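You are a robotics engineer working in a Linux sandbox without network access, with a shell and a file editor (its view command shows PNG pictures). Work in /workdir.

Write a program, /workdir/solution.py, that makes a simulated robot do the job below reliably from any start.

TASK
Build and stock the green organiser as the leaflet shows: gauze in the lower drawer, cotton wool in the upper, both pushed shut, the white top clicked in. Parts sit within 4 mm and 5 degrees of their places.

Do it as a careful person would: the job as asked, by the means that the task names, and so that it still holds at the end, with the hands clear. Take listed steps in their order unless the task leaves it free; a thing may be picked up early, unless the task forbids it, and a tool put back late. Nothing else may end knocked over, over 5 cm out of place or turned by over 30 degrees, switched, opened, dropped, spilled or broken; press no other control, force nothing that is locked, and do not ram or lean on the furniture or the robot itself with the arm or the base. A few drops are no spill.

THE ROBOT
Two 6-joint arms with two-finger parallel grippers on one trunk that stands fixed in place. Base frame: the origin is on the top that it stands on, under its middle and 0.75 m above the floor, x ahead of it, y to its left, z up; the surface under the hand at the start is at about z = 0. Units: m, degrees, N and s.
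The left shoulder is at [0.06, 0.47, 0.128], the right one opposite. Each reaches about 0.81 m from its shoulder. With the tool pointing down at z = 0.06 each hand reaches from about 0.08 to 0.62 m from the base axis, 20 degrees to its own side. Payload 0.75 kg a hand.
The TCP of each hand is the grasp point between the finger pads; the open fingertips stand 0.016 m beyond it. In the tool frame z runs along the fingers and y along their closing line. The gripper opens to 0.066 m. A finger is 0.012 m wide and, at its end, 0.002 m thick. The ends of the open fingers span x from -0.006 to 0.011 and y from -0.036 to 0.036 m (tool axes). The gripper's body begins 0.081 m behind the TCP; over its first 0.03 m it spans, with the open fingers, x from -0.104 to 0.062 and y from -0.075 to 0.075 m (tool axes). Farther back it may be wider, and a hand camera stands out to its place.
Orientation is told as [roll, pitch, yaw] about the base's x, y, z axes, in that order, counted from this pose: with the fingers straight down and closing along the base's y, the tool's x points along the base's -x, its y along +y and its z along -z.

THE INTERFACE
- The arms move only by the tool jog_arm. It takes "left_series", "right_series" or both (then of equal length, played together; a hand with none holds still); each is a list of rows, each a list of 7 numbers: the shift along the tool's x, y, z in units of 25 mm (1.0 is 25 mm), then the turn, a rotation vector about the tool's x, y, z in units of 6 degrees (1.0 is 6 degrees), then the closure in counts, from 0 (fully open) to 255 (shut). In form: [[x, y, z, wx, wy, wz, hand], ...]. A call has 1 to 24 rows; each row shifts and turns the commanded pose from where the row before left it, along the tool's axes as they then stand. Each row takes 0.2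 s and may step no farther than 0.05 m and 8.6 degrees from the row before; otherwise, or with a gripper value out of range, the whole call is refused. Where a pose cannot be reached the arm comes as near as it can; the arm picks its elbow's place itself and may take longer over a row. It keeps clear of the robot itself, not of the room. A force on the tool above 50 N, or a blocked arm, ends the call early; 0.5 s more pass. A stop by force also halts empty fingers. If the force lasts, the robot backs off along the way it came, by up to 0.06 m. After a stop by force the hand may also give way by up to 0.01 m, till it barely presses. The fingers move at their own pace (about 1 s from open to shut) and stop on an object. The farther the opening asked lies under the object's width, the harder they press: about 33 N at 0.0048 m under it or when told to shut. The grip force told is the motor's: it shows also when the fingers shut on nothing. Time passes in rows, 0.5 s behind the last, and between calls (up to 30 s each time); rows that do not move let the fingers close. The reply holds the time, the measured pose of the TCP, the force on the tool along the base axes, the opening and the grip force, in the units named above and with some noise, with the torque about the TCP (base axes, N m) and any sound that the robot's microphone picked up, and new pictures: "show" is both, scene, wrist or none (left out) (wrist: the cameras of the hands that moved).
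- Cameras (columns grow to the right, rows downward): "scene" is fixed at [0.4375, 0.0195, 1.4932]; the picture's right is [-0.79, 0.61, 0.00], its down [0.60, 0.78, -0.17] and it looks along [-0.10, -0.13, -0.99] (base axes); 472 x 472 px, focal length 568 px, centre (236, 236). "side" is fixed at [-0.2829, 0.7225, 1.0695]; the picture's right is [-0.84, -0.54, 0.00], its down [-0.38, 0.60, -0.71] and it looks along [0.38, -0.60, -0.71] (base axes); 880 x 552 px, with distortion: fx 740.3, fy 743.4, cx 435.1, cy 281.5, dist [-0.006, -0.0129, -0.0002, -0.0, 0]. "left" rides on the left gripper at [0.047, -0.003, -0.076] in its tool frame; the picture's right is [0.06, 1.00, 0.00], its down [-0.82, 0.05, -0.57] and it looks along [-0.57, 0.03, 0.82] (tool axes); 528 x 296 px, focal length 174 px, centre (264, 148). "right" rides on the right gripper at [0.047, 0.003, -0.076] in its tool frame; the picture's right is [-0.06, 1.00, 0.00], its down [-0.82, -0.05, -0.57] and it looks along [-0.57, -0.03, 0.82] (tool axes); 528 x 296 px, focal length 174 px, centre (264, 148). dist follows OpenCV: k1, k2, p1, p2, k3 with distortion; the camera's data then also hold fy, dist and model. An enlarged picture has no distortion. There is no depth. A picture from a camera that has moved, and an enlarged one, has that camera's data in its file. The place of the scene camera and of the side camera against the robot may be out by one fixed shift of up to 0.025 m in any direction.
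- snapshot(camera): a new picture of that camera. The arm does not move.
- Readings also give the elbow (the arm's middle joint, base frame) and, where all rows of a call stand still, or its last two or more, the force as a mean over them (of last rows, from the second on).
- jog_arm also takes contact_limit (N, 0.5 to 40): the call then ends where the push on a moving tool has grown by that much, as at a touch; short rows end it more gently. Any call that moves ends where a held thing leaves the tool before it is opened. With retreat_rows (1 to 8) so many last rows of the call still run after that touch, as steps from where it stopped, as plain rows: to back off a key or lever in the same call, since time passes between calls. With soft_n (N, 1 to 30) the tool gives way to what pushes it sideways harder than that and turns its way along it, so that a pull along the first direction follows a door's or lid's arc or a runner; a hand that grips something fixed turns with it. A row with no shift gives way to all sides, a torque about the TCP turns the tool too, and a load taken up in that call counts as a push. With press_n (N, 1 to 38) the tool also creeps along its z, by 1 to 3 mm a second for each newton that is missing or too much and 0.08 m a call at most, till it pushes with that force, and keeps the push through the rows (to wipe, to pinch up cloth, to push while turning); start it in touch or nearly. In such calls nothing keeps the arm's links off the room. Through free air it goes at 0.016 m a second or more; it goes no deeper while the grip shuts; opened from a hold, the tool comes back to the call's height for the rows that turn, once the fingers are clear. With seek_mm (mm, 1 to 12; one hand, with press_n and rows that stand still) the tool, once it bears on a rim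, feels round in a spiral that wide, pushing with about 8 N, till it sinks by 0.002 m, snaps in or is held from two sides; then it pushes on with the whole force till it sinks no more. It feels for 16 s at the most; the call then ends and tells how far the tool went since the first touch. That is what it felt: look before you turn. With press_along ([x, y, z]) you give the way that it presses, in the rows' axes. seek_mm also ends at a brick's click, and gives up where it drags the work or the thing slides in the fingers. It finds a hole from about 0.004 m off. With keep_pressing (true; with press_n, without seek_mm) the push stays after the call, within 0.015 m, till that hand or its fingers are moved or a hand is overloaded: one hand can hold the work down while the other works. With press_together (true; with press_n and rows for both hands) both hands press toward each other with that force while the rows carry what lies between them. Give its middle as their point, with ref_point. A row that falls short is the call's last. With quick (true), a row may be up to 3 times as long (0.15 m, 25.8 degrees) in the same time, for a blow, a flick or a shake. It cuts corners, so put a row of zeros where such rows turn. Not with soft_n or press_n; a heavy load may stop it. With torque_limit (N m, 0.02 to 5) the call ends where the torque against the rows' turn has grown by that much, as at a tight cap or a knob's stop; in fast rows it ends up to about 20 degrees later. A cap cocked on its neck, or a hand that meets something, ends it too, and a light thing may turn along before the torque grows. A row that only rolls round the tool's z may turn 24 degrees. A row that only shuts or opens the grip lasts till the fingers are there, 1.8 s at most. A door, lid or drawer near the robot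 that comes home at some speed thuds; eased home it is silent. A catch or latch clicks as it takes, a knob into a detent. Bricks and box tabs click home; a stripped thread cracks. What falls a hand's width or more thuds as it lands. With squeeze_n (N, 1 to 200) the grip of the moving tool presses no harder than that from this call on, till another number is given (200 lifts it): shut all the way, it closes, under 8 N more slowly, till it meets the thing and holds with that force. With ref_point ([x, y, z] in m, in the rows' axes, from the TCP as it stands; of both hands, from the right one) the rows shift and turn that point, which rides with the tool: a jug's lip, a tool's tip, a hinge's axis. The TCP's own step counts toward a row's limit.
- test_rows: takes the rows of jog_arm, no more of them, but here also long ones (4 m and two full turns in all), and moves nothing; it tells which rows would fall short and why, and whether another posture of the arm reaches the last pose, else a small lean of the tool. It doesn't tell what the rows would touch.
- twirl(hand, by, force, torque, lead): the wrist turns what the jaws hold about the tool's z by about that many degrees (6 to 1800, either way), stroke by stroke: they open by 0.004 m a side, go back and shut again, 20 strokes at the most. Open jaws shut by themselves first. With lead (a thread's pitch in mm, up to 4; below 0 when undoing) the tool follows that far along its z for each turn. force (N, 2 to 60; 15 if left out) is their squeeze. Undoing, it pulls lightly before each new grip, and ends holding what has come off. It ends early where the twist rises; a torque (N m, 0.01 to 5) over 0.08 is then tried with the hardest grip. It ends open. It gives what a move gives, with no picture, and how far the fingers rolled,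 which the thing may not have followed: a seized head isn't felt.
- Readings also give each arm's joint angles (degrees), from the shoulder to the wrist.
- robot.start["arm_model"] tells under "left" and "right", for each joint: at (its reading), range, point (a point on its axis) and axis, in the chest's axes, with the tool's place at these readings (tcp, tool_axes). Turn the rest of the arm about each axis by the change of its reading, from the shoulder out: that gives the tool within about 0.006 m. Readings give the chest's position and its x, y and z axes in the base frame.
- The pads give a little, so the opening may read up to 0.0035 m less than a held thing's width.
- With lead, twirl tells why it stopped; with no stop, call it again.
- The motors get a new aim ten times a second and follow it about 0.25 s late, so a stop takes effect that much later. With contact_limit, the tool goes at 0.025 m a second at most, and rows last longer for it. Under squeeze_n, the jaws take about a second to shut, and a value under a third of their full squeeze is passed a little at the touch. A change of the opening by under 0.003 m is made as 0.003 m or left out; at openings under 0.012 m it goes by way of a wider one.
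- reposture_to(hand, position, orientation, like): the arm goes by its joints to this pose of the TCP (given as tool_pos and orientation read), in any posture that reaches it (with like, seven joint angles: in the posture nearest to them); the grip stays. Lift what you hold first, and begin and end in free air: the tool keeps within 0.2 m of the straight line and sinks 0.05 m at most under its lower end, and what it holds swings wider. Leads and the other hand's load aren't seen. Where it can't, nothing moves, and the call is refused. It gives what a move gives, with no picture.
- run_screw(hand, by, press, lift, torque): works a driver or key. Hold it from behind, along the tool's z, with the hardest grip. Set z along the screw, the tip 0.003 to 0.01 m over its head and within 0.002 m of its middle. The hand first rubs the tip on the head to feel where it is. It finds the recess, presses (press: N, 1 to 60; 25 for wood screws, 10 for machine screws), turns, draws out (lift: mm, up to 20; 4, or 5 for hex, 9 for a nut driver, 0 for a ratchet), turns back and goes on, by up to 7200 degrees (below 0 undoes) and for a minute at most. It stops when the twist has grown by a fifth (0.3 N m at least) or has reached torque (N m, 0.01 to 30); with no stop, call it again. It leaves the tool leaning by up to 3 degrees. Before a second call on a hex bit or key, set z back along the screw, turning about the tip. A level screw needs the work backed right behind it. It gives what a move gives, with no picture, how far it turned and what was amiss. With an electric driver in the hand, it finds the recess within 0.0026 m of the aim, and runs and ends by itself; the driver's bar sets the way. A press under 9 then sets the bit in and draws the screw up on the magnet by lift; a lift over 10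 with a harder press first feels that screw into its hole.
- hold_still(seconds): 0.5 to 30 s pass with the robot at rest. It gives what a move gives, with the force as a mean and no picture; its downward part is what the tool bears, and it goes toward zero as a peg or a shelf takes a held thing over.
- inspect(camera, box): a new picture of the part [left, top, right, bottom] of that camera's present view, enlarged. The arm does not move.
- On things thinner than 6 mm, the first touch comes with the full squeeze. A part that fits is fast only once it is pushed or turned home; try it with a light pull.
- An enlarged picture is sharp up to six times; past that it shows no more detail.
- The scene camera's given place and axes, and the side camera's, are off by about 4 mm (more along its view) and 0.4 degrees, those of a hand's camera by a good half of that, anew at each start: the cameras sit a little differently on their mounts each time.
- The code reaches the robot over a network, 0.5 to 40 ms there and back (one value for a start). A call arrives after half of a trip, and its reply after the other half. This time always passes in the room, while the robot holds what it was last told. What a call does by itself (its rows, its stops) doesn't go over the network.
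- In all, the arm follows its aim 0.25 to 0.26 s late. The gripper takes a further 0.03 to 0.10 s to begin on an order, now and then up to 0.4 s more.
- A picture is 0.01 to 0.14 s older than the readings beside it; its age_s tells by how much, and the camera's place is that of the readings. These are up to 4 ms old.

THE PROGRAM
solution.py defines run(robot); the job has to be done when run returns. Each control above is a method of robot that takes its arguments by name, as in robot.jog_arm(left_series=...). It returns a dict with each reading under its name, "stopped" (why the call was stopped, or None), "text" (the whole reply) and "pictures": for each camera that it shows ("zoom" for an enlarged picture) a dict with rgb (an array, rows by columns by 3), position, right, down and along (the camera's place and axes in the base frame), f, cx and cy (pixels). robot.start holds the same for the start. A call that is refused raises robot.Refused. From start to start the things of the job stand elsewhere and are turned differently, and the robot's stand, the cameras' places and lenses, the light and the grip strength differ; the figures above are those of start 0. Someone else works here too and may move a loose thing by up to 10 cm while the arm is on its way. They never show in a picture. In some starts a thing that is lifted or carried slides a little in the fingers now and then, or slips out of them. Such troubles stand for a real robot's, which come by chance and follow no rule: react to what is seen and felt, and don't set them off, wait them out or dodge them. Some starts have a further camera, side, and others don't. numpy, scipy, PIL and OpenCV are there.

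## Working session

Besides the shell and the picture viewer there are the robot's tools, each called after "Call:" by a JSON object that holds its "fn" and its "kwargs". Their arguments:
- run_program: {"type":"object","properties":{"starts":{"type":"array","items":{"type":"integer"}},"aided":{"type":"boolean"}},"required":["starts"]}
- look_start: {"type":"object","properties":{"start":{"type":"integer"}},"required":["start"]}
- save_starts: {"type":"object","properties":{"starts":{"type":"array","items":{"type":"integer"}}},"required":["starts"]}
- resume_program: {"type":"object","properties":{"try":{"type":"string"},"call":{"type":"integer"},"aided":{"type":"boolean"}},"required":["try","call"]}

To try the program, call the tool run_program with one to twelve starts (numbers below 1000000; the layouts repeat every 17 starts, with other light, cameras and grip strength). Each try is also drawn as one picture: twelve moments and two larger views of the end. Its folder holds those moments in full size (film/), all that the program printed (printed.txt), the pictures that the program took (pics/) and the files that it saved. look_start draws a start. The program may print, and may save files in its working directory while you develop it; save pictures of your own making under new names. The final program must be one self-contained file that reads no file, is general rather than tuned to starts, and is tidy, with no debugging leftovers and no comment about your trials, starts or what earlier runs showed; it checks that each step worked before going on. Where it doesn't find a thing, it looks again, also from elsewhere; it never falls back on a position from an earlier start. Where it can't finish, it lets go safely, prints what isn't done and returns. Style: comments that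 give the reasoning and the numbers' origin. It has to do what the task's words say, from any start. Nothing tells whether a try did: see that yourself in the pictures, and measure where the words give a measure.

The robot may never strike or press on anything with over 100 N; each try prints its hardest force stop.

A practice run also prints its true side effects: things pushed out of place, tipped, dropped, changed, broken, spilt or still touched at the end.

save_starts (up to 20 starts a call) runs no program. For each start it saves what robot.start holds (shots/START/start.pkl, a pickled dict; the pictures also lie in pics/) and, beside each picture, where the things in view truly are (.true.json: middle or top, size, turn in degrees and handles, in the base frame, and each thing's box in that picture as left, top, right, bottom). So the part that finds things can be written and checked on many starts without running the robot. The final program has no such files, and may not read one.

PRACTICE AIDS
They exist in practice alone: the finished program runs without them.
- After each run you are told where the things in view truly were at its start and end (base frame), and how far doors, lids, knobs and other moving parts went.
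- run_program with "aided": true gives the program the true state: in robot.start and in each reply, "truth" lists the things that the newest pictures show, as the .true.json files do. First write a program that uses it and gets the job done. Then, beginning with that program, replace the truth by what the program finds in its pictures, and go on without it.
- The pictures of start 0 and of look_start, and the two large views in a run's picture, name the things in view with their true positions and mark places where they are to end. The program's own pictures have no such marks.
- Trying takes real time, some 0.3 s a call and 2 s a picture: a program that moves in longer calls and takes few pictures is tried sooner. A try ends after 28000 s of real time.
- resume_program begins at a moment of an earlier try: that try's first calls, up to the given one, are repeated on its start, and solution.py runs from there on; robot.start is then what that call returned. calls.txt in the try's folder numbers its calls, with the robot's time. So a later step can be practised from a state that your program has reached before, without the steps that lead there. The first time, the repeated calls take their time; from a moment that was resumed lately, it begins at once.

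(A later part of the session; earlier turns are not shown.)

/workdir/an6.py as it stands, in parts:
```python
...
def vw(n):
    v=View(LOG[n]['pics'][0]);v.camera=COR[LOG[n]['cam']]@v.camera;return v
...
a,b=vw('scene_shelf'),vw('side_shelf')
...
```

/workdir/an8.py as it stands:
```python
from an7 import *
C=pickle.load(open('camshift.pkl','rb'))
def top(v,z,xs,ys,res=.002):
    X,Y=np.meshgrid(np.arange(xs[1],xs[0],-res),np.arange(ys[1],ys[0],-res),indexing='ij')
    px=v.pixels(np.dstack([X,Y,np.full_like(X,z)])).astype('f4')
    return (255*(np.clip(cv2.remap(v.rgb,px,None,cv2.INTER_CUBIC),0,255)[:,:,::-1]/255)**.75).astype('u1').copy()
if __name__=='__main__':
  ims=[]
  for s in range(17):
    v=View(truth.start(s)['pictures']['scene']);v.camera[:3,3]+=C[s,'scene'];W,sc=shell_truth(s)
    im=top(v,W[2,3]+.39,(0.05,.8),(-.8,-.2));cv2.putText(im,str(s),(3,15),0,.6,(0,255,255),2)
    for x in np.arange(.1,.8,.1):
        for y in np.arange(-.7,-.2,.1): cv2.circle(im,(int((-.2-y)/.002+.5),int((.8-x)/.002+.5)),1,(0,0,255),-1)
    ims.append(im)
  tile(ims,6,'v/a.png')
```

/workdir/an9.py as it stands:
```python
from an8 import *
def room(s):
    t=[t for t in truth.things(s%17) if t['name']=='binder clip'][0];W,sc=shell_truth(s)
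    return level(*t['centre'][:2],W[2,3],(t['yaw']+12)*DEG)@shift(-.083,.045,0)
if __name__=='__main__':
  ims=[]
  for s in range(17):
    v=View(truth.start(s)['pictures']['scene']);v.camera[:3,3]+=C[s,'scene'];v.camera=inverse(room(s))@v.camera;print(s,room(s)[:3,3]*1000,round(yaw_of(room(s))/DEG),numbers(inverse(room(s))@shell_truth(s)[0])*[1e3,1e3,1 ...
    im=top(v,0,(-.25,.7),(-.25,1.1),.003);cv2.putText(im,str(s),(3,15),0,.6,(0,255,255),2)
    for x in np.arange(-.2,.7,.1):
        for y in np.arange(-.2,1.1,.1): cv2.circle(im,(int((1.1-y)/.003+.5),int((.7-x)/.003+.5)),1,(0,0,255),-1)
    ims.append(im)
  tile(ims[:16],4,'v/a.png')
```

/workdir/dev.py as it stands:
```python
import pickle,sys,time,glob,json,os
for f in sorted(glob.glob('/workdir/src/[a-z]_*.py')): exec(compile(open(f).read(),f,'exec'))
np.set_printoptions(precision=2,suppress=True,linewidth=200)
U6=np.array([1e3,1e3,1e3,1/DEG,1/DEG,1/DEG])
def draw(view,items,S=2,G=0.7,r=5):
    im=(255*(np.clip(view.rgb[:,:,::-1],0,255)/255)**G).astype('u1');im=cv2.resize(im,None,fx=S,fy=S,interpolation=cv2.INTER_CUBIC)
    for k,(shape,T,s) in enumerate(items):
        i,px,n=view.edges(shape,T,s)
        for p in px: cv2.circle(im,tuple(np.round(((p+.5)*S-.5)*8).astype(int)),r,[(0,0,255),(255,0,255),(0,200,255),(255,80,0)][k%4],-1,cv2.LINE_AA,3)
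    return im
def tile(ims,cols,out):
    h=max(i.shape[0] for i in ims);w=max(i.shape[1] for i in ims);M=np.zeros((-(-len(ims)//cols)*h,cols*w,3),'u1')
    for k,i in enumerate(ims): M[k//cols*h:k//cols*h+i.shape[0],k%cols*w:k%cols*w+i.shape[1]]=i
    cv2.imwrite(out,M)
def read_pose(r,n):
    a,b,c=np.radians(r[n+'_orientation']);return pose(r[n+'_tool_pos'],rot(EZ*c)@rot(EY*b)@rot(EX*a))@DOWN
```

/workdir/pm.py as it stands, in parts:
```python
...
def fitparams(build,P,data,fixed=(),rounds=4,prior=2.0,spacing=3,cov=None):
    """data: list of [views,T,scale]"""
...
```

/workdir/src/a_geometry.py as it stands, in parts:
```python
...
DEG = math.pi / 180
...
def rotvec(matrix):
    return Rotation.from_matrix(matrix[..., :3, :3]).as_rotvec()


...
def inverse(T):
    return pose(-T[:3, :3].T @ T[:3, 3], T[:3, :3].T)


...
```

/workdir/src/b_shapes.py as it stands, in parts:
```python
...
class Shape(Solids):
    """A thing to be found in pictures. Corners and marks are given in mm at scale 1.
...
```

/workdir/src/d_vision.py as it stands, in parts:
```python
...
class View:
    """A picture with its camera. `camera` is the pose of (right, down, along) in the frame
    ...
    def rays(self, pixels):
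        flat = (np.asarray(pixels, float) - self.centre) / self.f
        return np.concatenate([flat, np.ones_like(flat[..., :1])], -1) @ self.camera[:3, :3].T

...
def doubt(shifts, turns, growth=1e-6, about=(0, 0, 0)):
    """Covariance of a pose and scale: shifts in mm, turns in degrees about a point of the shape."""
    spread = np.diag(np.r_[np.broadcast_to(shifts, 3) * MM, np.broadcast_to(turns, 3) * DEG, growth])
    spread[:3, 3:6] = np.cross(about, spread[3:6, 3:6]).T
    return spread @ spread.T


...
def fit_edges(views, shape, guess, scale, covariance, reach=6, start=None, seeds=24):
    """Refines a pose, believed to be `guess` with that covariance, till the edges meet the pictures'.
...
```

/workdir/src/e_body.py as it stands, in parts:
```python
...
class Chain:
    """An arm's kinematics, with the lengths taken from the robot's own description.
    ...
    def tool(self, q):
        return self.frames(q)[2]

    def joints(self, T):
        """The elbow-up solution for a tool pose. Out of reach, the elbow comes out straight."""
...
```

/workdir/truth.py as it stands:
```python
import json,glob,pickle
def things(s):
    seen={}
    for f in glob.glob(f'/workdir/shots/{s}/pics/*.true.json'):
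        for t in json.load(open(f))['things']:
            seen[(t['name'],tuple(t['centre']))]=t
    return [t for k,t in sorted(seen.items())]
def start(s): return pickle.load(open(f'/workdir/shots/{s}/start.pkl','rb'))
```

View /workdir/v/a.png

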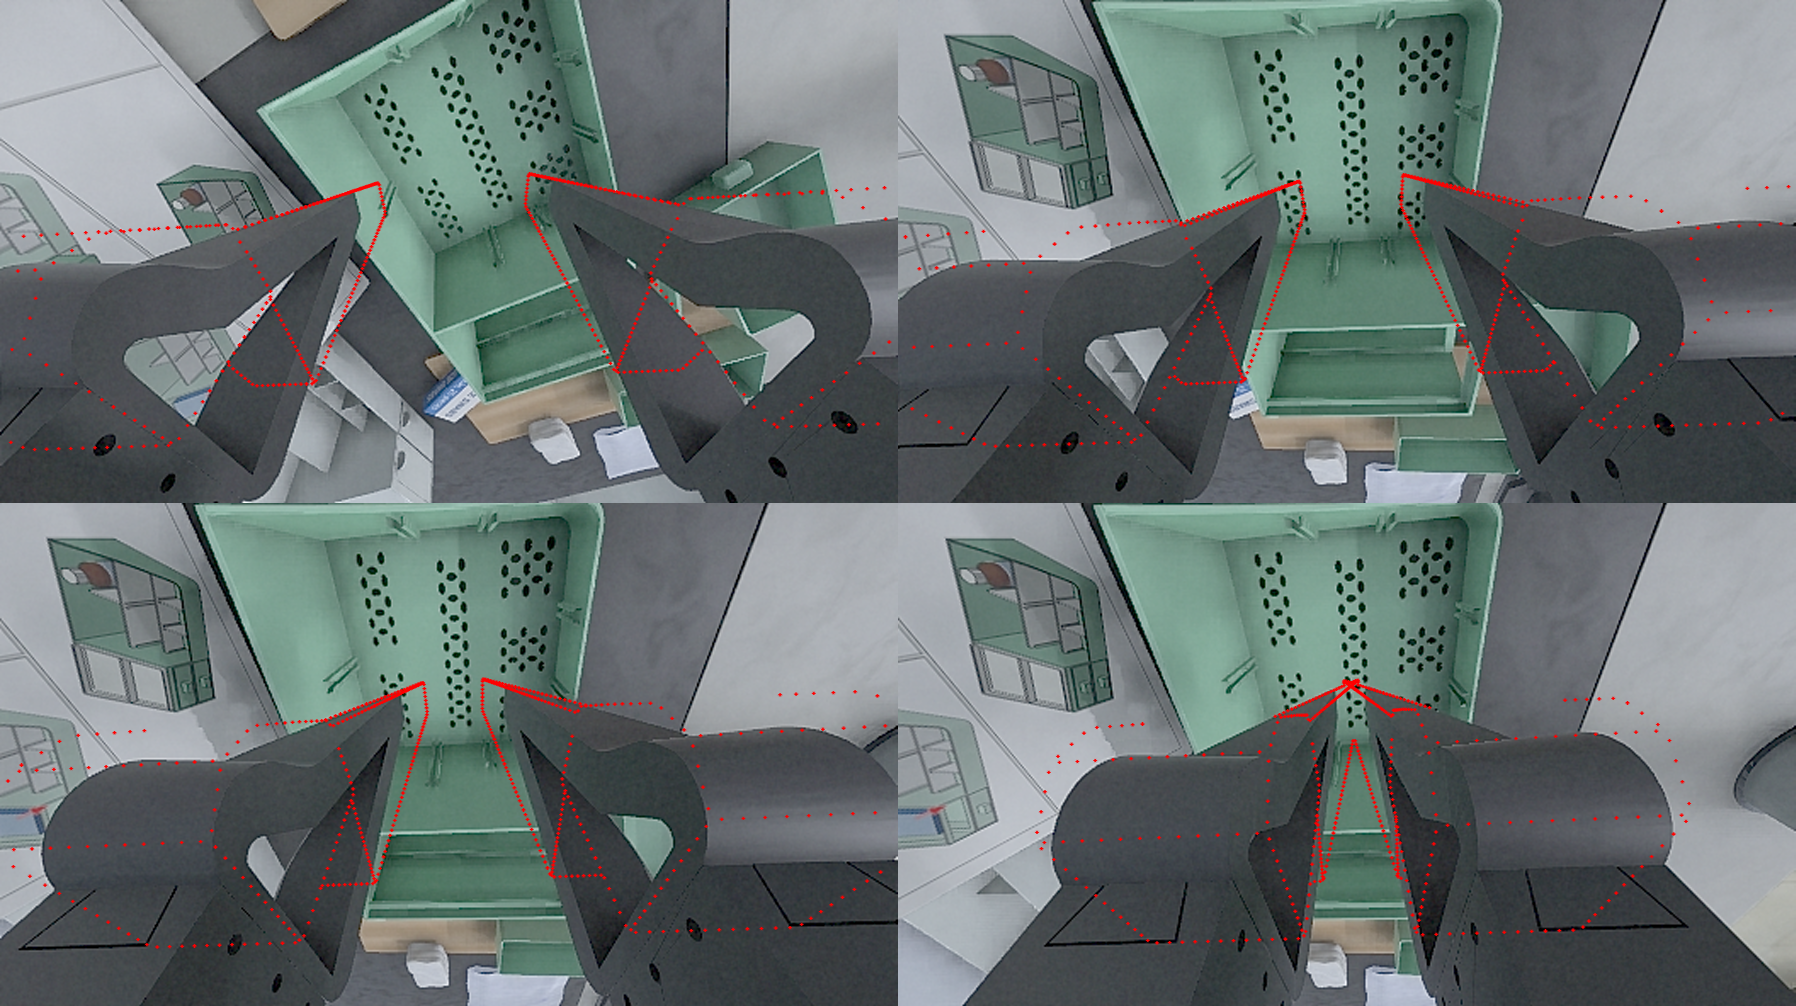

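```bash
cd /workdir && cat > an12.py <<'EOF'
from dev import *
import truth
for run,s in(('runs/009_start18',18),('runs/009_start1',1)):
    st=truth.start(s);ch=Chain(st['arm_model']['right'],st['chest position']);L=[l for l in pickle.load(open(run+'/log.pkl','rb')) if l['kind']=='look' and l['name'][0] in 'f']
    E=[];Tq=[]
    for l in L:
        r=l['r'];q=ch.joints(read_pose(r,'right'));T=ch.tool(q)
        J=np.array([np.r_[ch.tool(q+d)[:3,3]-T[:3,3],rotvec(ch.tool(q+d)@inverse(T))] for d in np.eye(6)*1e-5]).T/1e-5
        Tq.append(J.T@np.r_[r['right_ft_force'],r['right_ft_torque']]);E.append((ch.joints(l['cmd'])-q)/DEG)
    E=np.array(E);Tq=np.array(Tq)
    for j in range(6):
        p=np.polyfit(E[:,j],Tq[:,j],1);print(j,'Nm/deg',p[0].round(3),'zero at',(-p[1]/p[0]).round(2),'res',(np.polyval(p,E[:,j])-Tq[:,j]).std().round(3),'range',Tq[:,j].min().round(2),Tq[:,j].max().round(2),E[:,j].min().round(2),E[:,j].max().round(2))
print(L[0]['r'].keys(),L[0]['pics'][0].keys())
EOF
python3 an12.py
```

```text
0 Nm/deg -0.636 zero at 0.27 res 0.19 range -0.49 0.38 -0.04 0.48
1 Nm/deg 1.142 zero at -0.56 res 1.147 range -1.51 2.56 -1.14 0.46
2 Nm/deg -5.927 zero at -0.46 res 1.418 range -4.57 4.66 -1.13 0.37
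3 Nm/deg -0.633 zero at -0.03 res 0.118 range -0.25 0.31 -0.05 0.09
4 Nm/deg 5.249 zero at 0.25 res 1.266 range -3.24 2.93 -0.3 0.53
5 Nm/deg -0.095 zero at 0.06 res 0.029 range -0.05 0.08 -0.31 0.56
0 Nm/deg -1.289 zero at 0.1 res 0.208 range -0.32 0.6 -0.11 0.24
1 Nm/deg 1.284 zero at -0.62 res 1.069 range -1.44 2.31 -1.3 0.31
2 Nm/deg -6.274 zero at 0.35 res 1.238 range -4.78 4.34 -0.29 1.04
3 Nm/deg -0.057 zero at -0.07 res 0.1 range -0.15 0.26 -0.05 0.07
4 Nm/deg 6.267 zero at -0.42 res 1.053 range -3.38 2.65 -0.87 -0.02
5 Nm/deg -0.102 zero at -0.11 res 0.022 range -0.07 0.05 -0.3 0.24
dict_keys(['stopped', 'time', 'left_tool_pos', 'left_orientation', 'left_ft_force', 'left_ft_torque', 'left_gripper_width', 'left_grip_force', 'left_joint angles', 'left_elbow', 'right_tool_pos', 'right_orientation', 'right_ft_force', 'right_ft_torque', 'right_gripper_width', 'right_grip_force', 'right_joint angles', 'right_elbow', "right joints allow a turn about the tool's z of", 'chest position', 'chest axes', 'hardest press of base, trunk or arm so far', 'stops so far']) dict_keys(['position', 'right', 'down', 'along', 'f', 'cx', 'cy', 'age_s', 'rgb'])
```

```bash
cd /workdir && cat > an13.py <<'EOF'
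from an9 import *
def build(p):
    leaf=[(x+d,y,z) for y in(p['ly0'],p['ly1']) for x,z in((p['lx0'],0),(p['lx1'],p['lz'])) for d in(0,3)]
    return [leaf,box((0,p['sx']),(p['sy'],0),(p['sz0'],390)),box((p['mx0'],p['mx1']),(p['my0'],p['my1']),(-.5,0)),box((p['gx0'],p['gx1']),(p['gy0'],p['gy1']),(0.1,p['gz']))],[]
P=dict(ly0=-34,ly1=386,lx0=365,lx1=510,lz=265,sx=500,sy=-165,sz0=370,mx0=55,mx1=610,my0=210,my1=1015,gx0=440,gx1=592,gy0=590,gy1=678,gz=100)
sh=Shape(build(P)[0],'x',[],8);data=[]
for s in list(range(1,17)):
    st=truth.start(s);V=[]
    for c in('scene','side'):
        v=View(st['pictures'][c]);v.camera[:3,3]+=C[s,c]
        f=fit_edges([v],sh,room(s),1,doubt(8,.6,about=(.2,.37,0)),6);data.append([[v],f.pose,1.])
P,sh=fitparams(build,P,data,rounds=5,prior=10,spacing=8,cov=doubt(8,.6,about=(.2,.37,0)))
tile([draw(data[i][0][0],[(sh,data[i][1],1)],1.6 if i%2==0 else 1.1,.7,8) for i in(0,1,16,17)],2,'v/a.png')
from an6 import vw
b=vw('side_shelf');b.camera=inverse(data[0][1])@b.camera
for px in((572,165),(285,85)):
    r=b.rays(px);print((b.camera[:3,3]+r*(-.165-b.camera[1,3])/r[1])*1000)
EOF
python3 an13.py
```

```text
ly0=-27.05(0.48) ly1=391.51(0.61) lx0=358.64(0.55) lx1=507.40(0.57) lz=261.19(0.41) sx=495.89(0.83) sy=-168.44(0.44) sz0=369.43(0.21) mx0=42.90(0.37) mx1=591.90(0.80) my0=208.48(0.56) my1=1025.95(1.14) gx0=419.09(0.57) gx1=575.82(0.74) gy0=586.70(0.81) gy1=683.83(0.88) gz=107.63(0.54)
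match [0.31 0.34 0.28 0.32 0.38 0.25 0.4  0.34 0.42 0.34 0.34 0.29 0.35 0.24 0.27 0.26 0.34 0.3  0.4  0.25 0.32 0.29 0.34 0.26 0.44 0.33 0.35 0.33 0.37 0.26 0.27 0.27]
scene 0.8128548568595124 [10.59  7.12 12.16 -0.31 -0.22  0.29]
side 0.7102111843015652 [12.48 -1.17  7.67  0.03  0.18  0.03]
[  71.09 -165.    226.75]
[ 401.74 -165.    226.99]
```

View /workdir/v/a.png

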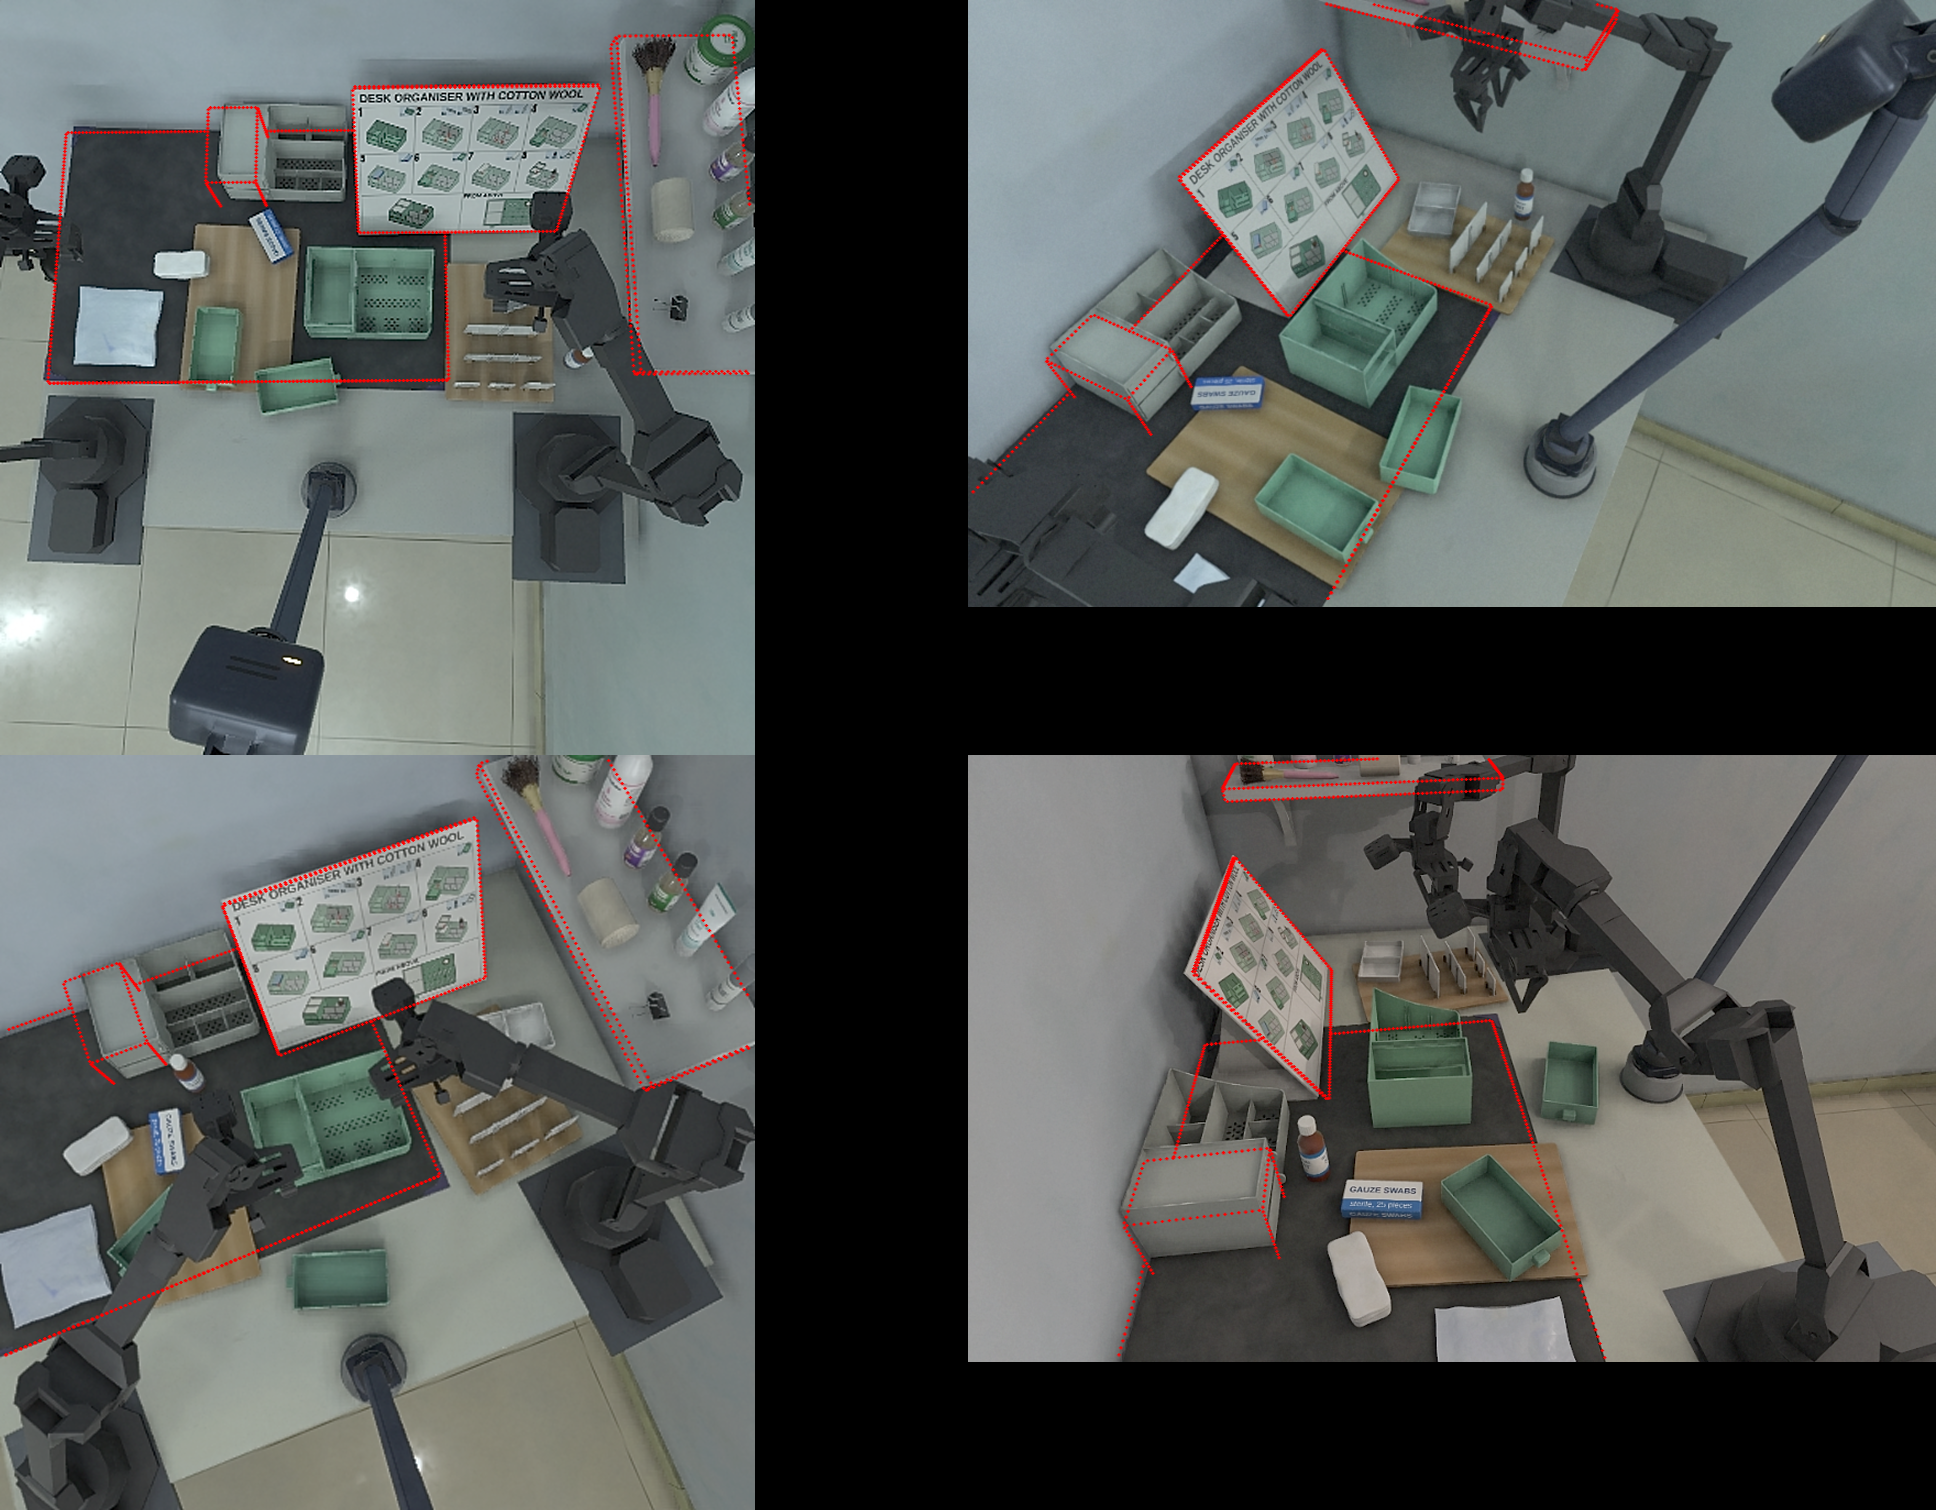

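```bash
cd /workdir && ls && wc -l src/* && cat src/a_geometry.py src/b_shapes.py
```

```text
all_truth.txt
an1.py
an10.py
an11.py
an12.py
an13.py
an2.py
an3.py
an4.py
an5.py
an6.py
an7.py
an8.py
an9.py
camshift.pkl
dev.py
e.py
exp_lib.py
kin0.py
meas.py
mont.py
pics
pm.py
pm2.py
runs
shellfit.pkl
shots
solution.py
src
start0
truth.py
v
   94 src/a_geometry.py
  130 src/b_shapes.py
  141 src/c_models.py
  200 src/d_vision.py
   52 src/e_body.py
  617 total
import itertools
import math
from dataclasses import dataclass

import cv2
import numpy as np
from scipy import ndimage
from scipy.optimize import least_squares
from scipy.spatial import ConvexHull
from scipy.spatial.transform import Rotation

MM = 0.001
DEG = math.pi / 180
EX, EY, EZ = np.eye(3)


# --------------------------------------------------------------------------------------
# Poses (4 x 4 matrices)
# --------------------------------------------------------------------------------------

def rot(vector):
    return cv2.Rodrigues(np.asarray(vector, float))[0]


def rotvec(matrix):
    return Rotation.from_matrix(matrix[..., :3, :3]).as_rotvec()


def pose(place=(0, 0, 0), axes=None):
    T = np.eye(4)
    T[:3, 3] = place
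    if axes is not None:
        T[:3, :3] = axes
    return T


def shift(x=0.0, y=0.0, z=0.0):
    return pose((x, y, z))


def turn(axis, angle):
    return pose(axes=rot(np.asarray(axis) * angle))


def inverse(T):
    return pose(-T[:3, :3].T @ T[:3, 3], T[:3, :3].T)


def apply(T, points):
    return np.asarray(points, float) @ T[:3, :3].T + T[:3, 3]


def small(step):
    """The pose of six numbers: a shift and a rotation vector."""
    return pose(step[:3], rot(step[3:6]))


def numbers(T):
    return np.r_[T[:3, 3], rotvec(T)]


def gap(A, B):
    """Distance and angle between two poses."""
    step = numbers(inverse(A) @ B)
    return norm(step[:3]), norm(step[3:])


def between(A, B, part):
    return A @ small(numbers(inverse(A) @ B) * part)


def norm(vector):
    return float(np.linalg.norm(vector))


def unit(vectors):
    vectors = np.asarray(vectors, float)
    return vectors / (np.linalg.norm(vectors, axis=-1, keepdims=True) + 1e-12)


def yaw_of(T):
    return math.atan2(T[1, 0], T[0, 0])


def wrap(angle, period=2 * math.pi):
    return (angle + period / 2) % period - period / 2


def level(x, y, z, yaw):
    return pose((x, y, z), rot(EZ * yaw))


# The tool's pose at orientation [0, 0, 0]: fingers down, closing along y.
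DOWN = pose(axes=np.diag([-1.0, 1.0, -1.0]))


# --------------------------------------------------------------------------------------
# Shapes: unions of convex solids, with points along their edges and on their faces
# --------------------------------------------------------------------------------------

def box(xs, ys, zs):
    return np.array([(x, y, z) for x in xs for y in ys for z in zs], float)


def prism(outline, zs):
    return np.array([(x, y, z) for x, y in outline for z in zs], float)


def ring(radius, z, count=24):
    angles = np.arange(count) * 2 * math.pi / count
    return np.c_[radius * np.cos(angles), radius * np.sin(angles), np.full(count, z)]


class Solids:
    """Convex solids, each given by its corners; tells what lies in them or behind them."""

    def __init__(self, corner_sets):
        self.corner_sets = [np.asarray(corners, float) for corners in corner_sets]
        self.hulls = [ConvexHull(corners) for corners in self.corner_sets]
        planes = [np.unique(hull.equations.round(7), axis=0) for hull in self.hulls]
        self.planes = np.vstack(planes)
        self.firsts = np.cumsum([0] + [len(p) for p in planes[:-1]])
        self.corners = np.vstack(self.corner_sets)
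        self.low, self.high = self.corners.min(0), self.corners.max(0)

    def distance(self, points):
        """Below zero inside; outside, never more than the true distance."""
        heights = points @ self.planes[:, :3].T + self.planes[:, 3]
        return np.maximum.reduceat(heights, self.firsts, axis=-1).min(-1)

    def cut(self, eye, points):
        """For each point: does the straight line from the eye to it pass through a solid?"""
        if not len(points):
            return np.zeros(0, bool)
        at_eye = (self.planes[:, :3] @ eye + self.planes[:, 3]).astype(np.float32)
        rate = ((points - eye) @ self.planes[:, :3].T).astype(np.float32)
        rate[np.abs(rate) < 1e-12] = 1e-12
        crossing = -at_eye / rate
        enters = np.maximum.reduceat(np.where(rate < 0, crossing, 0), self.firsts, axis=1)
        leaves = np.minimum.reduceat(np.where(rate > 0, crossing, 1), self.firsts, axis=1)
        return (np.maximum(enters, 0) < np.minimum(leaves, 1)).any(1)


class Shape(Solids):
    """A thing to be found in pictures. Corners and marks are given in mm at scale 1.

    marks: printed or punched outlines, as rows of point, direction and lighter side.
    paint: a colour's name, or a function that names the colour of each point in mm.
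    """

    def __init__(self, corner_sets, paint, marks=(), spacing=3.0):
        super().__init__([np.asarray(corners, float) * MM for corners in corner_sets])
        self._sample_edges(spacing * MM)
        marks = np.reshape(marks, (-1, 3, 3))
        self.points = np.vstack([self.points, marks[:, 0] * MM])
        self.along = np.vstack([self.along, unit(marks[:, 1])])
        self.lighter = np.vstack([self.lighter, unit(marks[:, 2])])
        self.faces = np.vstack([self.faces, np.tile(EZ, (len(marks), 2, 1))])
        self.round = np.r_[self.round, np.zeros(len(marks), bool)]
        self.weight = np.r_[self.weight, np.ones(len(marks))]
        self._sample_faces(2 * spacing * MM)
        self.colours = np.array([paint(*p) if callable(paint) else paint for p in self.skin / MM])
        self.middle = (self.low + self.high) / 2

    def _sample_edges(self, spacing):
        ends, parts, faces, first = [], [], [], 0
        for hull, corners in zip(self.hulls, self.corner_sets):
            normals = hull.equations[:, :3]
            for a, neighbours in enumerate(hull.neighbors):
                for opposite, b in enumerate(neighbours):
                    if a < b and normals[a] @ normals[b] < 0.999:
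                        i, j = np.delete(hull.simplices[a], opposite)
                        count = round(norm(corners[i] - corners[j]) / spacing + 0.1)
                        parts += list((np.arange(count) + 0.5) / max(count, 1))
                        ends += [(first + i, first + j)] * count
                        faces += [normals[[a, b]]] * count
            first += len(corners)
        ends, parts, faces = np.array(ends), np.array(parts), np.array(faces)
        start, span = self.corners[ends[:, 0]], self.corners[ends[:, 1]] - self.corners[ends[:, 0]]
        points, along = start + span * parts[:, None], unit(span)

        # Where solids touch, an edge may be flush or a hollow corner: probe a circle round it.
        angles = (np.arange(24) + 0.5) * math.pi / 12
        across = np.cross(along, faces[:, 0])
        filled = np.mean([self.distance(points + 0.2 * MM * (math.cos(a) * faces[:, 0] + math.sin(a) * across)) < 0
                          for a in angles], axis=0)
        bend = np.arccos(np.clip((faces[:, 0] * faces[:, 1]).sum(1), -1, 1))
        outward = unit(faces.sum(1))
        free = self.distance(points + 0.2 * MM * outward) > 0
        ridge = free & (filled < (math.pi - bend) / (2 * math.pi) + 0.06)
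        hollow = (filled > 0.62) & (filled < 0.9)
        # Light comes from above, so along a ridge the face that looks up is the lighter one.
        upward = (faces[:, :, 2].max(1) > 0.8) & ridge & (bend > 50 * DEG)
        lighter = -unit(outward * (1, 1, 0)) * upward[:, None]
        faces[hollow] = 0

        keep = ridge | hollow
        self.ends, self.parts = ends[keep], parts[keep]
        self.points, self.along, self.faces = points[keep], along[keep], faces[keep]
        self.lighter, self.round = lighter[keep], (ridge & (bend < 35 * DEG))[keep]
        self.weight = np.where(hollow, 0.25, 1.0)[keep]

    def _sample_faces(self, spacing):
        random = np.random.default_rng(0)
        triangles = np.vstack([c[h.simplices] for h, c in zip(self.hulls, self.corner_sets)])
        normals = np.vstack([h.equations[:, :3] for h in self.hulls])
        areas = np.linalg.norm(np.cross(triangles[:, 1] - triangles[:, 0], triangles[:, 2] - triangles[:, 0]), axis=1) / 2
        count = int(np.clip(areas.sum() / spacing ** 2, 300, 1500))
        which = np.searchsorted(np.cumsum(areas), (np.arange(count) + 0.5) / count * areas.sum())
        points = np.einsum("nk,nkj->nj", random.dirichlet(np.ones(3), count), triangles[which])
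        outside = self.distance(points + 0.2 * MM * normals[which]) > 0
        self.skin, self.skin_normals = points[outside], normals[which][outside]

    def edges_seen(self, eye):
        """Indices of the edge points that show from the eye (in the shape's frame)."""
        rays = unit(eye - self.points)
        facing = np.einsum("nkj,nj->nk", self.faces, rays)
        index = np.flatnonzero((facing.max(1) >= 0) & (~self.round | (facing.min(1) <= 0)))
        lifted = self.points[index] + 0.1 * MM * self.faces[index].sum(1) + 0.3 * MM * rays[index]
        return index[~self.cut(eye, lifted)]

    def skin_seen(self, eye):
        index = np.flatnonzero((unit(eye - self.skin) * self.skin_normals).sum(1) > 0.2)
        return index[~self.cut(eye, self.skin[index] + 0.2 * MM * self.skin_normals[index])]
```

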